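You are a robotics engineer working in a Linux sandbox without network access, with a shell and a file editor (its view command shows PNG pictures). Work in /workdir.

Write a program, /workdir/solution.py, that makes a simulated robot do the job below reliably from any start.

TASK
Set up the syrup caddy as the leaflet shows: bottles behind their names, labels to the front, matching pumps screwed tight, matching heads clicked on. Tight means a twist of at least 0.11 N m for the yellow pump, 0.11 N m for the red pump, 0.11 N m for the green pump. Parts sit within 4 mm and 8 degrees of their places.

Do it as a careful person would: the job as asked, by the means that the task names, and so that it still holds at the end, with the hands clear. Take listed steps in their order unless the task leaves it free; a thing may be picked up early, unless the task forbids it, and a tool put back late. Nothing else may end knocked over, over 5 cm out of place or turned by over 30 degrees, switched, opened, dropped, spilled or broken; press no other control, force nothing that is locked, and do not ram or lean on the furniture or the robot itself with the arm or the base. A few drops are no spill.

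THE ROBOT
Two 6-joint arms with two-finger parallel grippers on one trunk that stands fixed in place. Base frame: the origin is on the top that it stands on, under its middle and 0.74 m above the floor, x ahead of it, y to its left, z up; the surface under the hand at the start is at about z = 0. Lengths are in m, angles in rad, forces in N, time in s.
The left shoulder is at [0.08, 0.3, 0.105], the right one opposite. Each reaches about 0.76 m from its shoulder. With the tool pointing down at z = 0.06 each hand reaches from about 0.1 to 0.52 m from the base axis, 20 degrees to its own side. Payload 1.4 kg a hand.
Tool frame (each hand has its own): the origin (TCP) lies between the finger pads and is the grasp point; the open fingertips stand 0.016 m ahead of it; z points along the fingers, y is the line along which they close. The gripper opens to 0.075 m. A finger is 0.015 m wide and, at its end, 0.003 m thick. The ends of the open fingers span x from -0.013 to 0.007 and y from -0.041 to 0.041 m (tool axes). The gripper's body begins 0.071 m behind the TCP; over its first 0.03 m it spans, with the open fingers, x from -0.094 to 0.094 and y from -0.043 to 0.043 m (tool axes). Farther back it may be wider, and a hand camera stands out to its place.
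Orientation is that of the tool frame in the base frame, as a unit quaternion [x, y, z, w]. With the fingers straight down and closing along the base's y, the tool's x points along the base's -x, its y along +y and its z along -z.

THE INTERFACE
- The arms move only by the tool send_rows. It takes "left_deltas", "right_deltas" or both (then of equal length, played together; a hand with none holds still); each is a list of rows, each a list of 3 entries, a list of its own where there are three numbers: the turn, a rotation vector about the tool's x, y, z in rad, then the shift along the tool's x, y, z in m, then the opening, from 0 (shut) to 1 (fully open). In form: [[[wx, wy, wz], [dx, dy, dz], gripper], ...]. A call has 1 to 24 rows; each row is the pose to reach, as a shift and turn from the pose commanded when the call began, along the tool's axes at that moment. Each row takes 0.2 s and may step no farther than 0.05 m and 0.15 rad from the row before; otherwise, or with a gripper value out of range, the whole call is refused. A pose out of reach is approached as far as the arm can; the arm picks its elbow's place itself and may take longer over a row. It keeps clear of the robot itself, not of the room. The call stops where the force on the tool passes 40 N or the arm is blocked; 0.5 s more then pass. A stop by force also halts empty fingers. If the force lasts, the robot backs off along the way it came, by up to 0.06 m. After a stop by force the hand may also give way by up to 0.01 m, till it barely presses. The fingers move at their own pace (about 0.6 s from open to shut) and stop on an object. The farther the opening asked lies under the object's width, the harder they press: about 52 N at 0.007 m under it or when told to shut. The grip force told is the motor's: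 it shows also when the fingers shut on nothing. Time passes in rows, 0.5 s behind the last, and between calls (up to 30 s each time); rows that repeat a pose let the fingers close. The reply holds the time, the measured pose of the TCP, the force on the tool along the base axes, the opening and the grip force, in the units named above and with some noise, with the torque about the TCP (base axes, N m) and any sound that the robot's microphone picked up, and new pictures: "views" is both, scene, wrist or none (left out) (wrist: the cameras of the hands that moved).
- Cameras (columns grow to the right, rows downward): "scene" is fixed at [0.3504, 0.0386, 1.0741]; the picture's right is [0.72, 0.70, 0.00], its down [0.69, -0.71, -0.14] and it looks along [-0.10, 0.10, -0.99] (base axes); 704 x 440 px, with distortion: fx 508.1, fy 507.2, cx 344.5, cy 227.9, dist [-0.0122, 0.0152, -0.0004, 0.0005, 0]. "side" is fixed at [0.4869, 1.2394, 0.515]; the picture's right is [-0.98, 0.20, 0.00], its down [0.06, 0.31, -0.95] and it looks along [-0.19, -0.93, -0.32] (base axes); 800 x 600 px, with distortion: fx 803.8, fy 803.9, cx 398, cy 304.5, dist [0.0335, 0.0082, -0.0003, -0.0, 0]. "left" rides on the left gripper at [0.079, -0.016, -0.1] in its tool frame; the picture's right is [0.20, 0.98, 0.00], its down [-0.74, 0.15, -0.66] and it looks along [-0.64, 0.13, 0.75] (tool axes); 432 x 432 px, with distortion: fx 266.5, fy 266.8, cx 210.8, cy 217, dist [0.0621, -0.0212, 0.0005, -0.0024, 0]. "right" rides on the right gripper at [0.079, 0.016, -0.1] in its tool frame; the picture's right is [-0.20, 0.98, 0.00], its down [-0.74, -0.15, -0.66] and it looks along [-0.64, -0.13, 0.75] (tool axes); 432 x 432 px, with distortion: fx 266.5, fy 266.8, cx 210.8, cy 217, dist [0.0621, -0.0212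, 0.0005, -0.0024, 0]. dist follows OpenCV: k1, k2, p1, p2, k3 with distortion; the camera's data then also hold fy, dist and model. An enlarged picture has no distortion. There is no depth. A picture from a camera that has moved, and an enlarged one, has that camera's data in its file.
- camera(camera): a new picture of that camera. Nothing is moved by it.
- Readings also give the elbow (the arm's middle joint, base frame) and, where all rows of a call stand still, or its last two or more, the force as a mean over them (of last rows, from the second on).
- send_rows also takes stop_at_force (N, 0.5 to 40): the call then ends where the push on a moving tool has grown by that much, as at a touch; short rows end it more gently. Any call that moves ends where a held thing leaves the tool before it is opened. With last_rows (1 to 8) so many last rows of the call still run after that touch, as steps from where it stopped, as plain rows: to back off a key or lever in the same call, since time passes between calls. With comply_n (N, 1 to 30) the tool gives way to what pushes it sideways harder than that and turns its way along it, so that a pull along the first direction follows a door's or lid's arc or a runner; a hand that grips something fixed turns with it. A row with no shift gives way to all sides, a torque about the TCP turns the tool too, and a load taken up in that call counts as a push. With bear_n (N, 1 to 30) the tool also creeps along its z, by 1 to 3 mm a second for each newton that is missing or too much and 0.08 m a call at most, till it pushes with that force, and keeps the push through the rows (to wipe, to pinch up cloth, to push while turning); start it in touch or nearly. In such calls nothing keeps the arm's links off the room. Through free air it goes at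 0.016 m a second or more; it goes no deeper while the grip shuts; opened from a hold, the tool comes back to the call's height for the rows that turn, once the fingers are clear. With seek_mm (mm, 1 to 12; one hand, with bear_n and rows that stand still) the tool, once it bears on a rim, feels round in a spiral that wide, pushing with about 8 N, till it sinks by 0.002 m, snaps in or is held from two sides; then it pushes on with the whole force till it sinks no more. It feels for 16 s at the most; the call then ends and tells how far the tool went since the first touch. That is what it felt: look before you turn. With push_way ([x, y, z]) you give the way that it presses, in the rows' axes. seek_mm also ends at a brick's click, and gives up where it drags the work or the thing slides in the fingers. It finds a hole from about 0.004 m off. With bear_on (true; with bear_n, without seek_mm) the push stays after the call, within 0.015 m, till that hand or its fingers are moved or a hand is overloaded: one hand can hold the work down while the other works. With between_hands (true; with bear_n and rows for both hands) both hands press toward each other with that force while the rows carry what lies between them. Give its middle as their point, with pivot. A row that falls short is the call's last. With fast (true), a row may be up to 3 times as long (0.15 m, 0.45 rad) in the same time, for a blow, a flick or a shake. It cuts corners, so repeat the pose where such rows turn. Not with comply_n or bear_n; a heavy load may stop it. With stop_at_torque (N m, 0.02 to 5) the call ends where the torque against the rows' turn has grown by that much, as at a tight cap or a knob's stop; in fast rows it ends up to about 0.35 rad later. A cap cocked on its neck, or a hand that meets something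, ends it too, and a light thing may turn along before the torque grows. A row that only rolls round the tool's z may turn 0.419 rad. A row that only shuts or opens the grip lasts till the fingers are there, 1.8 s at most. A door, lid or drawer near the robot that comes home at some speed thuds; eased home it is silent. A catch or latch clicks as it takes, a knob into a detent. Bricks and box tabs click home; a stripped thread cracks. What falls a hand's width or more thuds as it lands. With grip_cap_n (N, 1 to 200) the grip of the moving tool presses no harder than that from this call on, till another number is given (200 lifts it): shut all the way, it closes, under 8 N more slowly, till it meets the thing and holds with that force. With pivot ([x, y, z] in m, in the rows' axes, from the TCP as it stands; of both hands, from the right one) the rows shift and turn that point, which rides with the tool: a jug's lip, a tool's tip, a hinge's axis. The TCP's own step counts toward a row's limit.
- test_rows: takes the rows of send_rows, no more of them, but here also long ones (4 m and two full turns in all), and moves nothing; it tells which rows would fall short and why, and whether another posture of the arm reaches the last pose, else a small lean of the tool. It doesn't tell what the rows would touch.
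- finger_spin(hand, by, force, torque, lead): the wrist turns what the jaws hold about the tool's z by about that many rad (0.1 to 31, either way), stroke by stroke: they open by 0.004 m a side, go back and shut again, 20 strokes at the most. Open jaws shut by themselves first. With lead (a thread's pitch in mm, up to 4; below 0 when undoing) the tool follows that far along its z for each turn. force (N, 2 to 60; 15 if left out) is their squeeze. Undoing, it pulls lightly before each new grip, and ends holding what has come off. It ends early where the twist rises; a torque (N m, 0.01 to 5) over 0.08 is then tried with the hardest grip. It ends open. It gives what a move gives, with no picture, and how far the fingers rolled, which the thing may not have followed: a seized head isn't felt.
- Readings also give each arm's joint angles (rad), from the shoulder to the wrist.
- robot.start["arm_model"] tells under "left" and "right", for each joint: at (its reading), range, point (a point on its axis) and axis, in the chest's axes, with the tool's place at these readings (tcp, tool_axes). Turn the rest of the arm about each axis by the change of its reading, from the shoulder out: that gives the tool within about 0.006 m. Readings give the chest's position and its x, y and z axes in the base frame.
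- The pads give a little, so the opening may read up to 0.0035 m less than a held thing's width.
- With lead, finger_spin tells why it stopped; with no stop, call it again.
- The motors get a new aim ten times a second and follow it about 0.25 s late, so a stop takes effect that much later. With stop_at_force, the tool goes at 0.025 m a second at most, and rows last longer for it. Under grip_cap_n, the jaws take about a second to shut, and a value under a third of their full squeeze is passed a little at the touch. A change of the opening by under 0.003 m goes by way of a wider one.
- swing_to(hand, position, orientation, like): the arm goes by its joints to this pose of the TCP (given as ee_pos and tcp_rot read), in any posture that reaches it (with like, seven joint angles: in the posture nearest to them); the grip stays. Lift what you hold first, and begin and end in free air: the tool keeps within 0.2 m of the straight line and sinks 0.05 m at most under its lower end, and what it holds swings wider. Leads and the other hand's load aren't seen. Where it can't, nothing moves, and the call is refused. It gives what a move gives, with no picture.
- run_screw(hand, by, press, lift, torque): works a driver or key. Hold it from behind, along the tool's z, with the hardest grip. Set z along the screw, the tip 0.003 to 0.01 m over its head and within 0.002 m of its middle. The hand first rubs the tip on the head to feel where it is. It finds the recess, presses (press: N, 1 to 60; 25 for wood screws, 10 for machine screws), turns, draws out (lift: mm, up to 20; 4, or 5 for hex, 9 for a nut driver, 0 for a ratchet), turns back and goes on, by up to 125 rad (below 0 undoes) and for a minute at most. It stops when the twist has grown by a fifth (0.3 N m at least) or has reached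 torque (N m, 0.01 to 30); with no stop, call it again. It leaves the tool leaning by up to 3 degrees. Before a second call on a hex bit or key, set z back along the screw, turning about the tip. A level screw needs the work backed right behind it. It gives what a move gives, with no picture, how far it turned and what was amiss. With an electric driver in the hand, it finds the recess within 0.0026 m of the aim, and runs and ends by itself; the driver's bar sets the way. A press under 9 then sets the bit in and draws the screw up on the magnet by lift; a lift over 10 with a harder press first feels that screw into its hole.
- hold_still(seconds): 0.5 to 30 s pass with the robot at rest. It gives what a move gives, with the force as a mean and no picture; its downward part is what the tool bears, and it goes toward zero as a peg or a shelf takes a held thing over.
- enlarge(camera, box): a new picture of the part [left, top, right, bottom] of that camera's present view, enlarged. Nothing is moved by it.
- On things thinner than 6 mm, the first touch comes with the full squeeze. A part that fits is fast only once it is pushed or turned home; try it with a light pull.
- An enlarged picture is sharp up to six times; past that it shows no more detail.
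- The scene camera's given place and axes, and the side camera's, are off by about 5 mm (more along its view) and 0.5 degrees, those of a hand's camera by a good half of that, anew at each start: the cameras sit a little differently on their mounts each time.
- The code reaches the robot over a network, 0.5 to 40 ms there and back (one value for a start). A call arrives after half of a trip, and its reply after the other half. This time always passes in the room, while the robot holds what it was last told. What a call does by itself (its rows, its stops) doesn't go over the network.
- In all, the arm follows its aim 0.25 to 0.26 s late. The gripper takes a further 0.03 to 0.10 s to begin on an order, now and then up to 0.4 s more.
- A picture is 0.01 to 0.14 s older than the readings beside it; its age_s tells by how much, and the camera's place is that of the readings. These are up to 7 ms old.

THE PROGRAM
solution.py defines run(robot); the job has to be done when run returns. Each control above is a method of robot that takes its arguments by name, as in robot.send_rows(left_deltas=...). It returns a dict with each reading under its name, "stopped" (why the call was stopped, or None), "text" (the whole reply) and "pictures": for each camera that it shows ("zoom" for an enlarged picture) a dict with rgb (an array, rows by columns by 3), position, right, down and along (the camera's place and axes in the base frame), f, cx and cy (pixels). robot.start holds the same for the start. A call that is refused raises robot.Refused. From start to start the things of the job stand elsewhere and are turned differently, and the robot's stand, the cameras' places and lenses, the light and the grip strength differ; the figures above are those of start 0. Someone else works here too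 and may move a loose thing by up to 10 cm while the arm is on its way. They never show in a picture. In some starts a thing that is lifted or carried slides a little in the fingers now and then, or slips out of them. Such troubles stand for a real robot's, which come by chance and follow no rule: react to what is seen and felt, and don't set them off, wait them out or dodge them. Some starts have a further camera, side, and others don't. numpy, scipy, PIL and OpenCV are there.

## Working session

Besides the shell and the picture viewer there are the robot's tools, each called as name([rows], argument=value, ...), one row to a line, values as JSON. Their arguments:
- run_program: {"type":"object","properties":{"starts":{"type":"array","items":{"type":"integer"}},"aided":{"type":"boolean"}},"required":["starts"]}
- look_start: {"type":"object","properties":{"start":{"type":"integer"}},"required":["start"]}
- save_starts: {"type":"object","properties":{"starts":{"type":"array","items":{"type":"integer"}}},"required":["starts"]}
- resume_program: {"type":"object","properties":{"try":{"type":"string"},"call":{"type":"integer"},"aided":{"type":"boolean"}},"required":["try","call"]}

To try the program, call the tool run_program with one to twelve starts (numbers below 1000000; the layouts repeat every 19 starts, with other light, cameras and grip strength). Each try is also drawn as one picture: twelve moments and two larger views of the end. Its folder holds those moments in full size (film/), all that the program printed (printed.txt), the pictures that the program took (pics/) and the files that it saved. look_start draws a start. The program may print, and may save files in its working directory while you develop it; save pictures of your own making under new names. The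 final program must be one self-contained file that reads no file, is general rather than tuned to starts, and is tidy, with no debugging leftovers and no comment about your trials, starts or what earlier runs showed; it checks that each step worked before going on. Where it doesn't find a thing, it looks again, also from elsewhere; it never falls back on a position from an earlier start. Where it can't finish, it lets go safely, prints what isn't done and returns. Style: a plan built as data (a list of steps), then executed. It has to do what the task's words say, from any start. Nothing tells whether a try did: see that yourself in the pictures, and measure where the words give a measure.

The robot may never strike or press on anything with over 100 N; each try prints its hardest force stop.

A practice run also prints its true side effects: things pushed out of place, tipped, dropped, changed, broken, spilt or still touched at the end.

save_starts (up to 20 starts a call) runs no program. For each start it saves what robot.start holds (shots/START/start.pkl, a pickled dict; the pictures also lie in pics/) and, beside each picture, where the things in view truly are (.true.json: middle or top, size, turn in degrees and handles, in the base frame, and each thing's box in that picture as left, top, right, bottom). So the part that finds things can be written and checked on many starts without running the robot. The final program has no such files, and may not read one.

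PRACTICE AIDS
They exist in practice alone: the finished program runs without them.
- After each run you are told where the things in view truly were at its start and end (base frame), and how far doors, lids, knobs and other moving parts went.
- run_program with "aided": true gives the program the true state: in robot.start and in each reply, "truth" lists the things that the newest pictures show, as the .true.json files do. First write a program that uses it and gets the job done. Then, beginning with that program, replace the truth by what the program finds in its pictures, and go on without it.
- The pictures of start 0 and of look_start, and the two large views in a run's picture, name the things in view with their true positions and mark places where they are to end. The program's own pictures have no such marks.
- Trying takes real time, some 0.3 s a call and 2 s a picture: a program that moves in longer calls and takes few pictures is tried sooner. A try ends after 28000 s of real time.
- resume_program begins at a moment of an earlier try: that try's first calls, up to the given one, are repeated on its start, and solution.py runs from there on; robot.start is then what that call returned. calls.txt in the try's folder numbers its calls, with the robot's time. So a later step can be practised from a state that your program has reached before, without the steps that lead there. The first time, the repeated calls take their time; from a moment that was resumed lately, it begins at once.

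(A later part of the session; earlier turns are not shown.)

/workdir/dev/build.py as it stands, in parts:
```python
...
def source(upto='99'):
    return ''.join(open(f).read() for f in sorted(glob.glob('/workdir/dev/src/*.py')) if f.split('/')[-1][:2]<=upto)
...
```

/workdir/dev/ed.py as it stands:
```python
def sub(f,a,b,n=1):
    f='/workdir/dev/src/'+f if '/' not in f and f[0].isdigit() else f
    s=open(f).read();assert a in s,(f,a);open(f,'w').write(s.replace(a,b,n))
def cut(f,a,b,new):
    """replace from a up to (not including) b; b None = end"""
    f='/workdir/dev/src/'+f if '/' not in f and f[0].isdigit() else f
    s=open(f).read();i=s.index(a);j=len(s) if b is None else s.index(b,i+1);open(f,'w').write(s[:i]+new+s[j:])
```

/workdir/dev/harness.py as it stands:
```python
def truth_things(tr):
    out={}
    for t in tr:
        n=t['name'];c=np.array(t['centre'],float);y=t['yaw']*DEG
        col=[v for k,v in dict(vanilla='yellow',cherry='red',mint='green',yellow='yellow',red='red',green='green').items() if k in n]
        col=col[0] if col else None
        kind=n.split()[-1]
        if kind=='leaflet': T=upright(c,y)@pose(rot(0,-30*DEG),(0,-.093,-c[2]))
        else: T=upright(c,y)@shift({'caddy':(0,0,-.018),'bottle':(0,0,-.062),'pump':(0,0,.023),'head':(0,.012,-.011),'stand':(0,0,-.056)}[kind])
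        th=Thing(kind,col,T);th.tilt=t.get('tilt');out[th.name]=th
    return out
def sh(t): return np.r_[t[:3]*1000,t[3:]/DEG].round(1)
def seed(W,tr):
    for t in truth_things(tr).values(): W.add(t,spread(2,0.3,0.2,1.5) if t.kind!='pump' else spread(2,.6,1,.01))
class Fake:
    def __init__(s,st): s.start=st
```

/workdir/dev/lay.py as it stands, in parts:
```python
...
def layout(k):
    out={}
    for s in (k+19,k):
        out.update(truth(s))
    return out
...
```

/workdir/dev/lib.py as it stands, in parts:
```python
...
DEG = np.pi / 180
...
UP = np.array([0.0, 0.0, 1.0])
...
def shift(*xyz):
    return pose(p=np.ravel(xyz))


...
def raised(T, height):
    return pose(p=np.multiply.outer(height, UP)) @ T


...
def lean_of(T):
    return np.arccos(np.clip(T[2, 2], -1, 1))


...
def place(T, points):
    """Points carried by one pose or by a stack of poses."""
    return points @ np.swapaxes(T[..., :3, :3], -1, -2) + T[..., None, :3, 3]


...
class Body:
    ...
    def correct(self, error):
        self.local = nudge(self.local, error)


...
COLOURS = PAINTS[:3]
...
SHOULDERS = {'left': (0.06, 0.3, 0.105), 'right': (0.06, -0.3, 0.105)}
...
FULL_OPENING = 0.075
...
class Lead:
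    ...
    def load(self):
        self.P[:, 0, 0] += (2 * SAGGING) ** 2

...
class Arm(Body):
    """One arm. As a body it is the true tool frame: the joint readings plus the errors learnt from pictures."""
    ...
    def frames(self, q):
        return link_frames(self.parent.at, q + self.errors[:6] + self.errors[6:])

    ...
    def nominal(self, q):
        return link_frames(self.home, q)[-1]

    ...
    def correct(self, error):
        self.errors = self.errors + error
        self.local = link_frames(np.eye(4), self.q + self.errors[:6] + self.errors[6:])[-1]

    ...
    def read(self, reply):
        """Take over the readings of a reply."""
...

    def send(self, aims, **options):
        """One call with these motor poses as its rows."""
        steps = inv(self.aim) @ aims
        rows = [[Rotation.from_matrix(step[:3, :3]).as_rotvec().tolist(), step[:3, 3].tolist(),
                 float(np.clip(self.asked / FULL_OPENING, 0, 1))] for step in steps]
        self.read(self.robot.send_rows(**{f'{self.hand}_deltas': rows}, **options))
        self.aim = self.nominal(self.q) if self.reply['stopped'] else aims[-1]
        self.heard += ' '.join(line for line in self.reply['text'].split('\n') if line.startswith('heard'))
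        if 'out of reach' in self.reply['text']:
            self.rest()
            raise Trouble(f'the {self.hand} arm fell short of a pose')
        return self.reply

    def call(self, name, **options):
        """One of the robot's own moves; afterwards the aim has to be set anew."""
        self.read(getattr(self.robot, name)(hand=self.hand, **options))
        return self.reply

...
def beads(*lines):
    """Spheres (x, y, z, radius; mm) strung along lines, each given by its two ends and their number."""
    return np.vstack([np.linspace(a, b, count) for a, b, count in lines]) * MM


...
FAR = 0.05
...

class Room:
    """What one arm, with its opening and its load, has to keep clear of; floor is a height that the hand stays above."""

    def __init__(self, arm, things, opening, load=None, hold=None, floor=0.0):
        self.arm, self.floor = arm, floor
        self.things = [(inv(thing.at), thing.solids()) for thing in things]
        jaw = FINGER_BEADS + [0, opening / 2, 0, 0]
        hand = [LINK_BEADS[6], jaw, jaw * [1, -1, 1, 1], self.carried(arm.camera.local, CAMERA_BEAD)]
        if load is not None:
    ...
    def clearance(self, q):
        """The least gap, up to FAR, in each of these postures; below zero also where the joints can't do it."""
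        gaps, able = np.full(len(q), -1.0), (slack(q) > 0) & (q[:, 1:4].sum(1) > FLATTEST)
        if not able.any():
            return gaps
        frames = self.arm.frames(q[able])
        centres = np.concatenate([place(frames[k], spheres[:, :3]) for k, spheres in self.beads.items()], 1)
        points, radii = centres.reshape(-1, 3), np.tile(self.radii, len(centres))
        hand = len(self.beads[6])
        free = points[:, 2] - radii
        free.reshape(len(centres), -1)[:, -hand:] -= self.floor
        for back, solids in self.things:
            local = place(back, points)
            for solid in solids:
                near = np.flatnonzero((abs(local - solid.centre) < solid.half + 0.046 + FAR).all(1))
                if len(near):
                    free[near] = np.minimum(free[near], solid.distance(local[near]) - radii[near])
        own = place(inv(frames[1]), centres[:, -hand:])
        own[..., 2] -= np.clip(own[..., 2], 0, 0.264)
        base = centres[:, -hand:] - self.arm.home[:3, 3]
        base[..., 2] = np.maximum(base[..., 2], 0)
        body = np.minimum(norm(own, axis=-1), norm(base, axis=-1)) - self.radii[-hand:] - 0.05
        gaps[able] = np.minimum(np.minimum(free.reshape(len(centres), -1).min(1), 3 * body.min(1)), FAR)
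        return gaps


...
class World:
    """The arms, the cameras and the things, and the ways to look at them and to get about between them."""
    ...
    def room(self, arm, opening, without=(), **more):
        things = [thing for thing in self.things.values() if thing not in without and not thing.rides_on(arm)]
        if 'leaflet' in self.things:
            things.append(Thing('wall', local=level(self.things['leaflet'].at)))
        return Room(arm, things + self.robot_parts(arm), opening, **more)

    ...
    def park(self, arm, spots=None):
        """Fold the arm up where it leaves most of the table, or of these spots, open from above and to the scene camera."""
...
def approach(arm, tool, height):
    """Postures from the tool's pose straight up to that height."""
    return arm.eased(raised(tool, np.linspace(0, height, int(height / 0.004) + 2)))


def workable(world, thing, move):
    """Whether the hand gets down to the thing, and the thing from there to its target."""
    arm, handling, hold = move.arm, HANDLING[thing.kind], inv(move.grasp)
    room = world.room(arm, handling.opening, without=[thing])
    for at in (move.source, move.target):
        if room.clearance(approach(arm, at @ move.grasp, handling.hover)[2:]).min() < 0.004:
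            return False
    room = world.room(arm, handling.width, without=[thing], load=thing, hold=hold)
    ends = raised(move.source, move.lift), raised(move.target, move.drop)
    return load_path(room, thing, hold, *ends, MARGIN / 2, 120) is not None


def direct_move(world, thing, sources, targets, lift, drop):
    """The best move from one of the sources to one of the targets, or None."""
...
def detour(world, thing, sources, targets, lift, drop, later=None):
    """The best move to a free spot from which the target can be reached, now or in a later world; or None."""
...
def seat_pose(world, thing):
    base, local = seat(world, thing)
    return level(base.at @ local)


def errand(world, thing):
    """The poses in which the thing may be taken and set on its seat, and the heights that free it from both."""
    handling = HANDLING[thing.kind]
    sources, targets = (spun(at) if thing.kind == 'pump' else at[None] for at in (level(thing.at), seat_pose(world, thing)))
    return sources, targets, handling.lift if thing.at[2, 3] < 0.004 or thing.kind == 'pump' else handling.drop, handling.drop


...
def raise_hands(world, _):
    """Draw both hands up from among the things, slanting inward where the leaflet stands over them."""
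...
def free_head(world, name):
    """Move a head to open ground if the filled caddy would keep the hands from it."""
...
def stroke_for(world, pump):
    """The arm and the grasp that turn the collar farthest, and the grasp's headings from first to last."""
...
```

```bash
cd /workdir; cat > dev/pr.py <<'EOF'
import sys,pickle,glob,os;os.chdir('/workdir');sys.path.insert(0,'dev')
from lib import *
import matplotlib;matplotlib.use('Agg')
EOF
cat > dev/pr.py <<'EOF'
import sys,pickle,glob,os;os.chdir('/workdir');sys.path.insert(0,'dev')
from lib import *
exec(open('dev/harness.py').read())
np.set_printoptions(precision=0,suppress=True,linewidth=170)
o,qs=pickle.load(open(sorted(glob.glob('runs/*/probe.pkl'))[-1],'rb'))
W=World(Fake(pickle.load(open('shots/6/start.pkl','rb'))))
for a,q in zip(W.arms,qs): a.q=q;a.correct(0)
for g in((0,0),(1,0),(0,2)):
    X=[x for x in o if x[:2]==g];ok=np.array(['no clear' not in x[-1] for x in X]);arm=W.arms[g[0]];R=W.room(arm,.044)
    c=W.arms[g[1]].home[:3,3]*[1,1,0] if g[1]<2 else np.zeros(3)
    D=[]
    for x in X:
        F=arm.frames(x[3]);P=place(F[6],R.beads[6][:,:3])-c;r=R.beads[6][:,3]
        d=np.hypot(np.hypot(P[:,0],P[:,1]),np.maximum(P[:,2]-.105,0))-r;k=d.argmin()
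        D.append((d[k]*1000,x[4]*1000,*R.beads[6][k,:3]*1000,*P[k]*1000,*(x[2][:3,3]-c)*1000))
    D=np.array(D);i=np.argsort(D[:,0]);print(g,ok.sum(),(~ok).sum(),''.join('.' if k else 'X' for k in ok[i]));print(D[i][::len(i)//12,0])
    print('bad, farthest');print(D[i][~ok[i]][-8:]);print('ok, nearest');print(D[i][ok[i]][:6])
EOF
python3 dev/pr.py
```

```text
(0, 0) 184 56 XX.XXXXX.XXXX.XXXXX.XXXX...XXXXX.X...XXXX.XXX..X.XXX.X.X.X.X.X.......X.X.X....XX....X..XX..X..X............X...............X.....................................................................X...............X..............................
[ 51.  68.  71.  77.  84.  92.  98. 103. 111. 117. 125. 139.]
bad, farthest
[[  88.    4.   -4.   48.  -71.   33.  -98.   90.   -5. -131.   20.]
 [  88.   43.   -4.  -48.  -71.   16. -100.  129.   39. -145.   60.]
 [  89.    4.  -80.  -48.  -71.  -64.  -84.   85.  -18. -170.   20.]
 [  90.    4.   -4.  -48.  -71.  -43.  -96.   91.  -58. -142.   20.]
 [  94.   43.   -4.  -48.  -71.  -76.  -78.  122.  -51. -131.   60.]
 [  99.    3.  -55.  -48.  -71.   18. -114.  102.   59. -158.   20.]
 [ 121.   -5.    5.   24.   14.  -22. -121.   47.  -38. -141.   60.]
 [ 130.   -5.   -4.   48.  -71.   -2. -144.  130.  -50. -161.   60.]]
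ok, nearest
[[  61.    3.   84.  -18. -106.   57.  -63.   79.  -27. -152.   20.]
 [  64.    2.   84.  -18. -106.   85.   17.  120.  125.  -99.   60.]
 [  67.   -8.   84.  -18. -106.  -40.  -41.  176.   22. -136.  100.]
 [  67.   12.   60.    0. -110.  -40.  -72.  135.   44. -126.   60.]
 [  69.    1.  -55.  -48.  -71.   78.  -33.  107.  131.  -31.   20.]
 [  69.   11.   84.  -18. -106.   52.  -77.  103.  -54. -152.   60.]]
(1, 0) 78 42 XXXXXXXXXXXXXXX.X.XXX..X.XXX.X.XXXX..X..XXX...X...X.X.X.X..XX....X....X..........X......................................
[ 37.  53.  64.  73.  79.  82.  89.  94. 102. 109. 122. 132.]
bad, farthest
[[  83.  -10.  -80.  -48.  -71.   -9.  -99.   80.   66. -166.   20.]
 [  84.   -2.   -4.   48.  -71.   20.  -95.  130.   33. -143.   60.]
 [  86.    3.  -30.  -48.  -71.   27.  -94.  137.   38. -141.   60.]
 [  87.    3.   -4.  -48.  -71.  -11. -103.   90.  -36. -146.   20.]
 [  89.    2.   -4.  -48.  -71.    4. -105.   81.  -27. -157.   20.]
 [  92.   10.    5.  -24.   14.  -29.  -89.   47.  -22. -112.   60.]
 [  94.   40.   -4.   48.  -71.   58.  -91.  125.   28. -138.   60.]
 [ 102.    3.   -4.   48.  -71.   14. -117.   88.   21. -169.   20.]]
ok, nearest
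[[  60.   -1.  -84.   32.  -54.  -13.  -58.  139.  -23. -126.   60.]
 [  62.    3.  -84.  -32.  -54.   23.  -67.  105.   34. -127.   20.]
 [  66.    3.  -80.  -48.  -71.   27.  -77.  115.   44. -144.   20.]
 [  68.    4.   85.   18. -106.  -19.  -87.  129.   59. -118.   20.]
 [  69.   -1.  -80.  -48.  -71.   47.  -68.  128.  104. -145.   60.]
 [  72.   10.  -84.   32.  -54.   20.  -74.  131.   60. -139.   60.]]
(0, 2) 101 19 ..X....XXX.....X.X..............X......X...........................X.........X..............X.X...X.X..XX.X...X..X......
[ 26.  42.  48.  54.  57.  65.  74.  78.  86.  91. 100. 115.]
bad, farthest
[[  94.  -12.   84.  -18. -106.   60.   95.  142.   17.  138.   20.]
 [  98.    3.  -55.  -48.  -71.   52.  101.  109.   61.  149.   20.]
 [ 100.  -11.  -30.  -48.  -71.   23. -114.   97.   44. -158.   20.]
 [ 102.    3.   84.  -18. -106.   54.  105.  149.   17.  127.   20.]
 [ 103.   39.   -4.  -48.  -71.    8.  116.  131.   21.  163.   60.]
 [ 107.    2.   -4.   48.  -71.   27.  120.   90.   28.  170.   20.]
 [ 115.    3.   -4.   48.  -71.   19.  128.  126.   14.  182.   60.]
 [ 121.   -9.  -30.   48.  -71.   -8.  136.   84.   34.  186.   20.]]
ok, nearest
[[  26.  -10.   84.  -18. -106.   10.   47.  119.  115.  -18.   60.]
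 [  29.   -9.   84.  -18. -106.    7.   50.  120.   91.   11.   20.]
 [  35.   -7.   60.    0. -110.  -19.  -43.  132.   20.  -84.   20.]
 [  35.  -11.   84.  -18. -106.   34.   37.  136.    7.  -73.   60.]
 [  39.  -14.  -80.   48.  -71.   -6.   37.  145.  102.   33.  100.]
 [  39.   -2.   -4.  -48.  -71.   17.   45.  131.   27.   93.   60.]]
```

```bash
cd /workdir; cat > dev/pr2.py <<'EOF'
import sys,pickle,glob,os;os.chdir('/workdir');sys.path.insert(0,'dev')
from lib import *
from scipy.optimize import minimize
np.set_printoptions(precision=0,suppress=True,linewidth=170)
o=sum([pickle.load(open(f,'rb'))[0] for f in glob.glob('runs/*/probe.pkl')],[])
o=[x for x in o if 'other arm' not in x[-1]]
T=np.array([x[2] for x in o]);T[:,:3,3]-=[.06,.3,0];T[:,:3,3]*=1000;ok=np.array(['no clear' not in x[-1] for x in o])
def gap(p,K):
    S=p[:4*K].reshape(K,4);bx,by,z0,z1,hy=p[4*K:]
    P=place(T,S[:,:3]*[1,0,1])-[bx,0,0];P[...,2]-=np.clip(P[...,2],z0,z1);P[...,1]-=np.clip(P[...,1],-abs(hy),abs(hy))
    return (norm(P,axis=-1)-S[:,3]).min(1)
rs=np.random.default_rng(0)
for K in(1,2,3):
    best=[]
    for t in range(8):
        p0=np.r_[np.c_[rs.uniform(-60,40,K),np.zeros(K),rs.uniform(-130,0,K),rs.uniform(90,140,K)].ravel(),0,0,rs.uniform(0,60),rs.uniform(70,140),rs.uniform(0,30)]
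        f=lambda p:np.logaddexp(0,-gap(p,K)*np.where(ok,1,-1)/2).clip(0,5).sum()+.002*np.logaddexp(0,-gap(p,K)*np.where(ok,1,-1)).sum()
        r=minimize(f,p0,method='Powell');r=minimize(f,r.x);best.append((r.fun,r.x))
    v,p=min(best,key=lambda b:b[0]);g=gap(p,K);print(K,round(v,1),p,'bad with gap>0',np.sort(g[~ok&(g>0)]),'ok with gap<0',np.sort(g[ok&(g<0)]))
EOF
python3 dev/pr2.py
```

```text
1 159.7 [-18.   0. -77. 143.  -0.   0.  21.  75.  21.] bad with gap>0 [  0.   1.   2.   2.   2.   5.   5.   5.   6.   6.   6.   8.   8.  19.  34.  51.  73.  79.  94. 137. 191. 199. 279. 281. 294.] ok with gap<0 [-23. -23. -19. -14. -13. -11.  -7.  -6.  -6.  -5.  -5.  -5.  -4.  -3.  -2.  -1.  -1.  -1.  -1.  -0.]
2 154.5 [ -18.    0.  -72.  140.  -71.    0. -599.  516.   -0.    0.   49.   73.   23.] bad with gap>0 [  0.   1.   2.   3.   3.   4.   4.   5.   6.   6.   6.   8.   9.  18.  33.  33.  56.  72.  79.  94. 135. 168. 175. 190. 198.] ok with gap<0 [-22. -22. -18. -15. -13. -12.  -6.  -6.  -5.  -5.  -4.  -4.  -3.  -3.  -3.  -2.  -2.  -1.  -0.]
3 154.6 [ -66.    0.   54.   -8.  -17.    0.  -64.  136.  -28.    0. -107.  149.    0.    0.    6.   73.   22.] bad with gap>0 [  0.   0.   3.   3.   3.   3.   4.   5.   5.   6.   6.   9.  11.  18.  34.  50.  75.  80.  97. 134. 191. 198. 272. 277. 290.] ok with gap<0 [-20. -19. -19. -13. -12. -10.  -6.  -5.  -5.  -3.  -3.  -3.  -2.  -2.  -2.  -1.  -1.  -1.  -1.  -0.]
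```

```bash
cd /workdir/dev; cat > e.py <<'EOF'
from ed import *
sub('50_paths.py',"""        base = centres[:, -hand:] - self.arm.home[:3, 3]
        base[..., 2] = np.maximum(base[..., 2], 0)
        body = np.minimum(norm(own, axis=-1), norm(base, axis=-1)) - self.radii[-hand:] - 0.05
        gaps[able] = np.minimum(np.minimum(free.reshape(len(centres), -1).min(1), 3 * body.min(1)), FAR)
""","""        body = norm(own, axis=-1) - self.radii[-hand:] - 0.05
        free = np.c_[free.reshape(len(centres), -1), 3 * body, base_gap(self.arm.nominal(q[able]))]
        gaps[able] = np.minimum(free.min(1), FAR)
""")
sub('50_paths.py',"class Room:",'''def base_gap(tools):
    """About how far the hand, at these motor poses, is from where the robot keeps it off the arms' bases."""
    off = abs(place(tools, np.array([[-0.018, 0, -0.077]])) - np.array(list(SHOULDERS.values())) * [1, 1, 0])
    return norm(np.maximum(off - [0, 0.021, 0.075], 0), axis=-1).min(-1) - 0.133


class Room:''')
sub('40_arm.py',"    def call(self",'''    def allows(self, q):
        """Whether the robot would let the arm take this posture."""
        text = self.robot.test_rows(**{f'{self.hand}_deltas': self.rows(self.nominal(q[None]))})['text']
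        return 'no clear posture' not in text

    def call(self''')
sub('40_arm.py','''    def send(self, aims, **options):
        """One call with these motor poses as its rows."""
        steps = inv(self.aim) @ aims
        rows = [[Rotation.from_matrix(step[:3, :3]).as_rotvec().tolist(), step[:3, 3].tolist(),
                 float(np.clip(self.asked / FULL_OPENING, 0, 1))] for step in steps]
        self.read(self.robot.send_rows(**{f'{self.hand}_deltas': rows}, **options))
''','''    def rows(self, aims):
        return [[Rotation.from_matrix(step[:3, :3]).as_rotvec().tolist(), step[:3, 3].tolist(),
                 float(np.clip(self.asked / FULL_OPENING, 0, 1))] for step in inv(self.aim) @ aims]

    def send(self, aims, **options):
        """One call with these motor poses as its rows."""
        self.read(self.robot.send_rows(**{f'{self.hand}_deltas': self.rows(aims)}, **options))
''')
sub('70_grasps.py',"""        if room.clearance(approach(arm, at @ move.grasp, handling.hover)[2:]).min() < 0.004:
            return False
""","""        way = approach(arm, at @ move.grasp, handling.hover)
        if room.clearance(way[2:]).min() < 0.004 or base_gap(arm.nominal(way[0])) < 0.03 and not arm.allows(way[0]):
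            return False
""")
EOF
python3 e.py; python3 build.py; cat > p1.py <<'EOF'
import sys,pickle,time,copy,os;os.chdir('/workdir');sys.path.insert(0,'dev')
import lib
from lib import *
from lay import layout
exec(open('dev/harness.py').read())
np.set_printoptions(precision=2,suppress=True,linewidth=170)
def f(m): return '---------' if m is None else '%s%.0f/%.1f'%(m.arm.hand[0],np.arcsin((m.grasp[:3,2]@np.cross(m.grasp[:3,1],UP)))/DEG,m.cost)+(lambda g:'(b%.0f)'%(g*1000) if g<.03 else '')(base_gap(m.source@m.grasp))
def follow(a,path,*x,**y): a.q=path[-1];a.correct(0)
Arm.follow=follow;Arm.allows=lambda a,q:True;lib.search=lambda *a:None;World.view=lambda *a:None
def setup(k):
    W=World(Fake(pickle.load(open(f'shots/{k}/start.pkl','rb'))));seed(W,layout(k%19).values());W.things['leaflet'].local=W.things['leaflet'].local@shift(0,-.009,0)
    raise_hands(W,None)
    for a in W.arms: W.park(a)
    W.slots=dict(zip(COLOURS,(-.09,0,.09)));return W
if __name__=='__main__':
  for k in map(int,sys.argv[1:]):
    W=setup(k);t0=time.time();S=['']
    def aside(W,t,m): S[0]+=' [%s %s]'%(t.name[0],f(m));t.local=m.target
    lib.shift_aside=aside
    for c in COLOURS: free_head(W,f'{c} head')
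    for kind in('bottle','pump','head'):
        S[0]+=' |'
        for c in COLOURS:
            t=W.things[f'{c} {kind}'];m=direct_move(W,t,*errand(W,t))
            if m is None:
                m=detour(W,t,*errand(W,t))
                if m: aside(W,t,m);m=direct_move(W,t,*errand(W,t))
            if kind=='head' or S[0][-1]==']' or m is None or m.cost>3: S[0]+=' '+f(m)
            t.local=raised(seat_pose(W,t),-.006*(kind=='pump'))
            if kind=='pump': a,g,h=stroke_for(W,t);S[0]+=' %s%.0f/%.0f'%(a.hand[0],lean_of(-g)/DEG,np.ptp(h)/DEG)
    print('%2d'%k,S[0],'%.0fs'%(time.time()-t0),flush=True)
EOF
(python3 p1.py 0 2 4 6 8 10 12 14 16 18 > /tmp/a.txt &  python3 p1.py 1 3 5 7 9 11 13 15 17 > /tmp/b.txt; wait); cat /tmp/a.txt /tmp/b.txt | sort -n
```

```text
 0  [y l0/2.6] | | l0/210 l0/210 l0/210 | l14/1.9 l40/2.7 l14/1.9(b29) 3s
 1  | | r0/210 r0/210 r0/210 | r30/2.4 r14/2.0 r14/2.2 2s
 2  [r r0/2.6] | | l0/210 l0/210 l0/210 | l20/2.2 l14/1.8 l14/2.4 4s
 3  [y l-15/3.5(b11)] [g r0/2.5] | | l0/210 l0/210 l0/210 | l20/2.1 l14/1.9(b18) l14/1.5 3s
 4  | | l0/210 l0/210 l0/210 | l14/2.3(b12) l14/2.0 l14/2.2 3s
 5  [y l-25/3.9(b8)] | | l0/210 l0/210 l0/210 | l20/2.3(b11) l30/2.0 l20/2.0 3s
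 6  | | l0/210 l0/210 l0/210 | --------- l20/1.8 l20/1.4 2s
 7  | | l0/210 l0/210 l0/210 | l40/3.5 l30/2.3 l14/2.1 3s
 8  [y l0/2.9] [r l0/3.1] | | l0/210 l0/210 l0/210 | l14/1.9 l20/1.9 l40/2.3(b17) 3s
 9  | [y l0/1.8] l0/1.5 | l0/210 l0/210 l0/210 | l20/2.1 l14/1.8 l40/2.1 4s
10  | | l0/210 l0/210 l0/210 | l40/3.1 l20/1.9 l40/2.7 2s
11  | | l0/210 l0/210 l0/210 | l20/2.1 l14/1.8 l14/1.7 3s
12  | | l0/210 l0/210 l0/210 | l14/2.1 l14/2.2 l40/2.5 2s
13  [r r-7/3.3] | | l0/210 l0/210 l0/210 | l30/2.7 l14/2.0 l30/2.6 3s
14  | | l8/195 l0/210 l0/210 | l20/2.8 l14/2.1 l14/2.5 3s
15  | [r r30/1.8] l0/1.5 | l0/210 l0/210 l0/210 | l40/2.3 l14/2.2 --------- 4s
16  [y l-15/3.6(b13)] | | l0/210 l0/210 l0/210 | l14/2.1(b18) l40/2.2(b29) l14/1.6 2s
17  [y l-7/3.2(b13)] [r l0/2.7] | [g l30/1.7] --------- | l0/210 l0/210 l0/210 | l20/2.1 l14/1.8 l14/1.9 12s
18  | | l0/210 l0/210 l0/210 | l40/3.0 l40/2.8(b20) l40/2.7 2s
```

```bash
cd /workdir/dev; wc -l src/*.py; cat build.py; cat src/00_head.py src/10_geom.py src/15_belief.py
```

```text
    11 src/00_head.py
    90 src/10_geom.py
    79 src/15_belief.py
   214 src/20_shapes.py
   309 src/30_vision.py
    55 src/35_reading.py
   231 src/40_arm.py
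   161 src/50_paths.py
   265 src/60_world.py
   139 src/65_survey.py
   112 src/70_grasps.py
   399 src/80_job.py
    50 src/90_plan.py
  2115 total
import glob,sys
def source(upto='99'):
    return ''.join(open(f).read() for f in sorted(glob.glob('/workdir/dev/src/*.py')) if f.split('/')[-1][:2]<=upto)
if __name__=='__main__':
    s=source()
    open('/workdir/dev/lib.py','w').write(s)
    for f in sys.argv[1:]: s+='\n'+open('/workdir/dev/'+f).read()
    open('/workdir/solution.py','w').write(s)
import copy
from collections import Counter, namedtuple
from itertools import permutations

import cv2
import numpy as np
from numpy.linalg import inv, norm
from scipy.linalg import block_diag
from scipy.spatial import ConvexHull
from scipy.spatial.transform import Rotation


# ---------------------------------------------------------------- poses

DEG = np.pi / 180
MM = 0.001
UP = np.array([0.0, 0.0, 1.0])


def rot(axis, angle):
    """Rotation matrices about a coordinate axis (0, 1 or 2)."""
    angle = np.asarray(angle, float)
    i, j = (axis + 1) % 3, (axis + 2) % 3
    R = np.zeros(angle.shape + (3, 3))
    R[..., axis, axis] = 1
    R[..., i, i] = R[..., j, j] = np.cos(angle)
    R[..., j, i] = np.sin(angle)
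    R[..., i, j] = -np.sin(angle)
    return R


def pose(R=np.eye(3), p=(0, 0, 0)):
    T = np.zeros(np.broadcast_shapes(np.shape(R)[:-2], np.shape(p)[:-1]) + (4, 4))
    T[..., :3, :3], T[..., :3, 3], T[..., 3, 3] = R, p, 1
    return T


def shift(*xyz):
    return pose(p=np.ravel(xyz))


def upright(p, yaw):
    return pose(rot(2, yaw), p)


def raised(T, height):
    return pose(p=np.multiply.outer(height, UP)) @ T


def yaw_of(T):
    return np.arctan2(T[1, 0] - T[0, 1], T[0, 0] + T[1, 1])


def level(T):
    return upright(T[:3, 3], yaw_of(T))


def lean_of(T):
    return np.arccos(np.clip(T[2, 2], -1, 1))


def wrap(angle, period=2 * np.pi):
    return (angle + period / 2) % period - period / 2


def unit(v):
    return v / np.maximum(norm(v, axis=-1, keepdims=True), 1e-12)


def place(T, points):
    """Points carried by one pose or by a stack of poses."""
    return points @ np.swapaxes(T[..., :3, :3], -1, -2) + T[..., None, :3, 3]


def nudge(T, twist):
    """T shifted by twist[:3] and turned about its own origin by twist[3:], in outer axes."""
    return pose(Rotation.from_rotvec(twist[..., 3:]).as_matrix() @ T[:3, :3], T[:3, 3] + twist[..., :3])


def twist(A, B):
    """The nudge that takes A to B."""
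    return np.r_[B[:3, 3] - A[:3, 3], Rotation.from_matrix(B[:3, :3] @ A[:3, :3].T).as_rotvec()]


def between(A, B, step=0.02, turn=0.1):
    """Evenly spaced poses after A, up to B."""
    way = twist(A, B)
    count = int(max(norm(way[:3]) / step, norm(way[3:]) / turn)) + 1
    return nudge(A, np.arange(1, count + 1)[:, None] / count * way)


def lever(arm):
    """How a nudge about one point shows at another that lies so far from it."""
    L = np.eye(6)
    L[:3, 3:] = np.cross(np.eye(3), arm).T
    return L


def spread(xy, z, lean, yaw):
    """Covariance of a nudge, from deviations in mm and degrees."""
    return np.diag(np.r_[np.array([xy, xy, z]) * MM, np.array([lean, lean, yaw]) * DEG] ** 2)


# ---------------------------------------------------------------- what is known, and how surely

class Body:
    """A frame that rides on its parent, or else stands in the room."""

    def __init__(self, local=None, parent=None):
        self.local, self.parent = local, parent

    @property
    def at(self):
        return self.local if self.parent is None else self.parent.at @ self.local

    def rides_on(self, other):
        return self.parent is not None and (self.parent is other or self.parent.rides_on(other))

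    def effect(self):
        """How this body's own errors nudge it, in the room's axes."""
        return np.kron(np.eye(2), np.eye(3) if self.parent is None else self.parent.at[:3, :3])

    def correct(self, error):
        self.local = nudge(self.local, error)


class Belief:
    """One Gaussian over the errors of all bodies: things, cameras and the arms' joints."""

    def __init__(self):
        self.rows, self.P = {}, np.zeros((0, 0))

    def reset(self, body, covariance):
        if body not in self.rows:
            self.rows[body] = np.arange(len(covariance)) + len(self.P)
            self.P = np.pad(self.P, (0, len(covariance)))
        self.fade(self.rows[body], 0.0, covariance)

    def fade(self, rows, kept, covariance):
        self.P[rows] *= kept
        self.P[:, rows] *= kept
        self.P[np.ix_(rows, rows)] += covariance

    def loosen(self, body, covariance):
        self.fade(self.rows[body], 1.0, covariance)

    def put(self, body, parent, local, covariance):
        body.parent, body.local = parent, local
        self.reset(body, covariance)

    def effects(self, bodies):
        H = np.zeros((len(bodies), 6, len(self.P)))
        for rows, body in zip(H, bodies):
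            origin, link = body.at[:3, 3], body
            while link is not None:
                rows[:, self.rows[link]] = lever(origin - link.at[:3, 3]) @ link.effect()
                link = link.parent
        return H.reshape(-1, len(self.P))

    def doubt(self, bodies):
        H = self.effects(bodies)
        return H @ self.P @ H.T + 1e-10 * np.eye(len(H))

    def turn(self, camera, angle, point):
        """Shift the estimates so that a camera sees the point as if it were turned by that rotation vector."""
        ray = point - camera.at[:3, 3]
        seen = np.c_[np.cross(np.eye(3), ray) / (ray @ ray), np.eye(3)]
        doubt = self.doubt([camera])
        self.learn([camera], doubt @ seen.T @ np.linalg.solve(seen @ doubt @ seen.T, angle))

    def learn(self, bodies, nudges, covariance=None):
        """Take over that these bodies are really nudged so, with that covariance left."""
        H, before = self.effects(bodies), self.doubt(bodies)
        gain = np.linalg.solve(before, H @ self.P).T
        if covariance is not None:
            self.P -= gain @ (before - covariance) @ gain.T
            self.P = (self.P + self.P.T) / 2
        errors = gain @ nudges
        for body, rows in self.rows.items():
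            body.correct(errors[rows])
```

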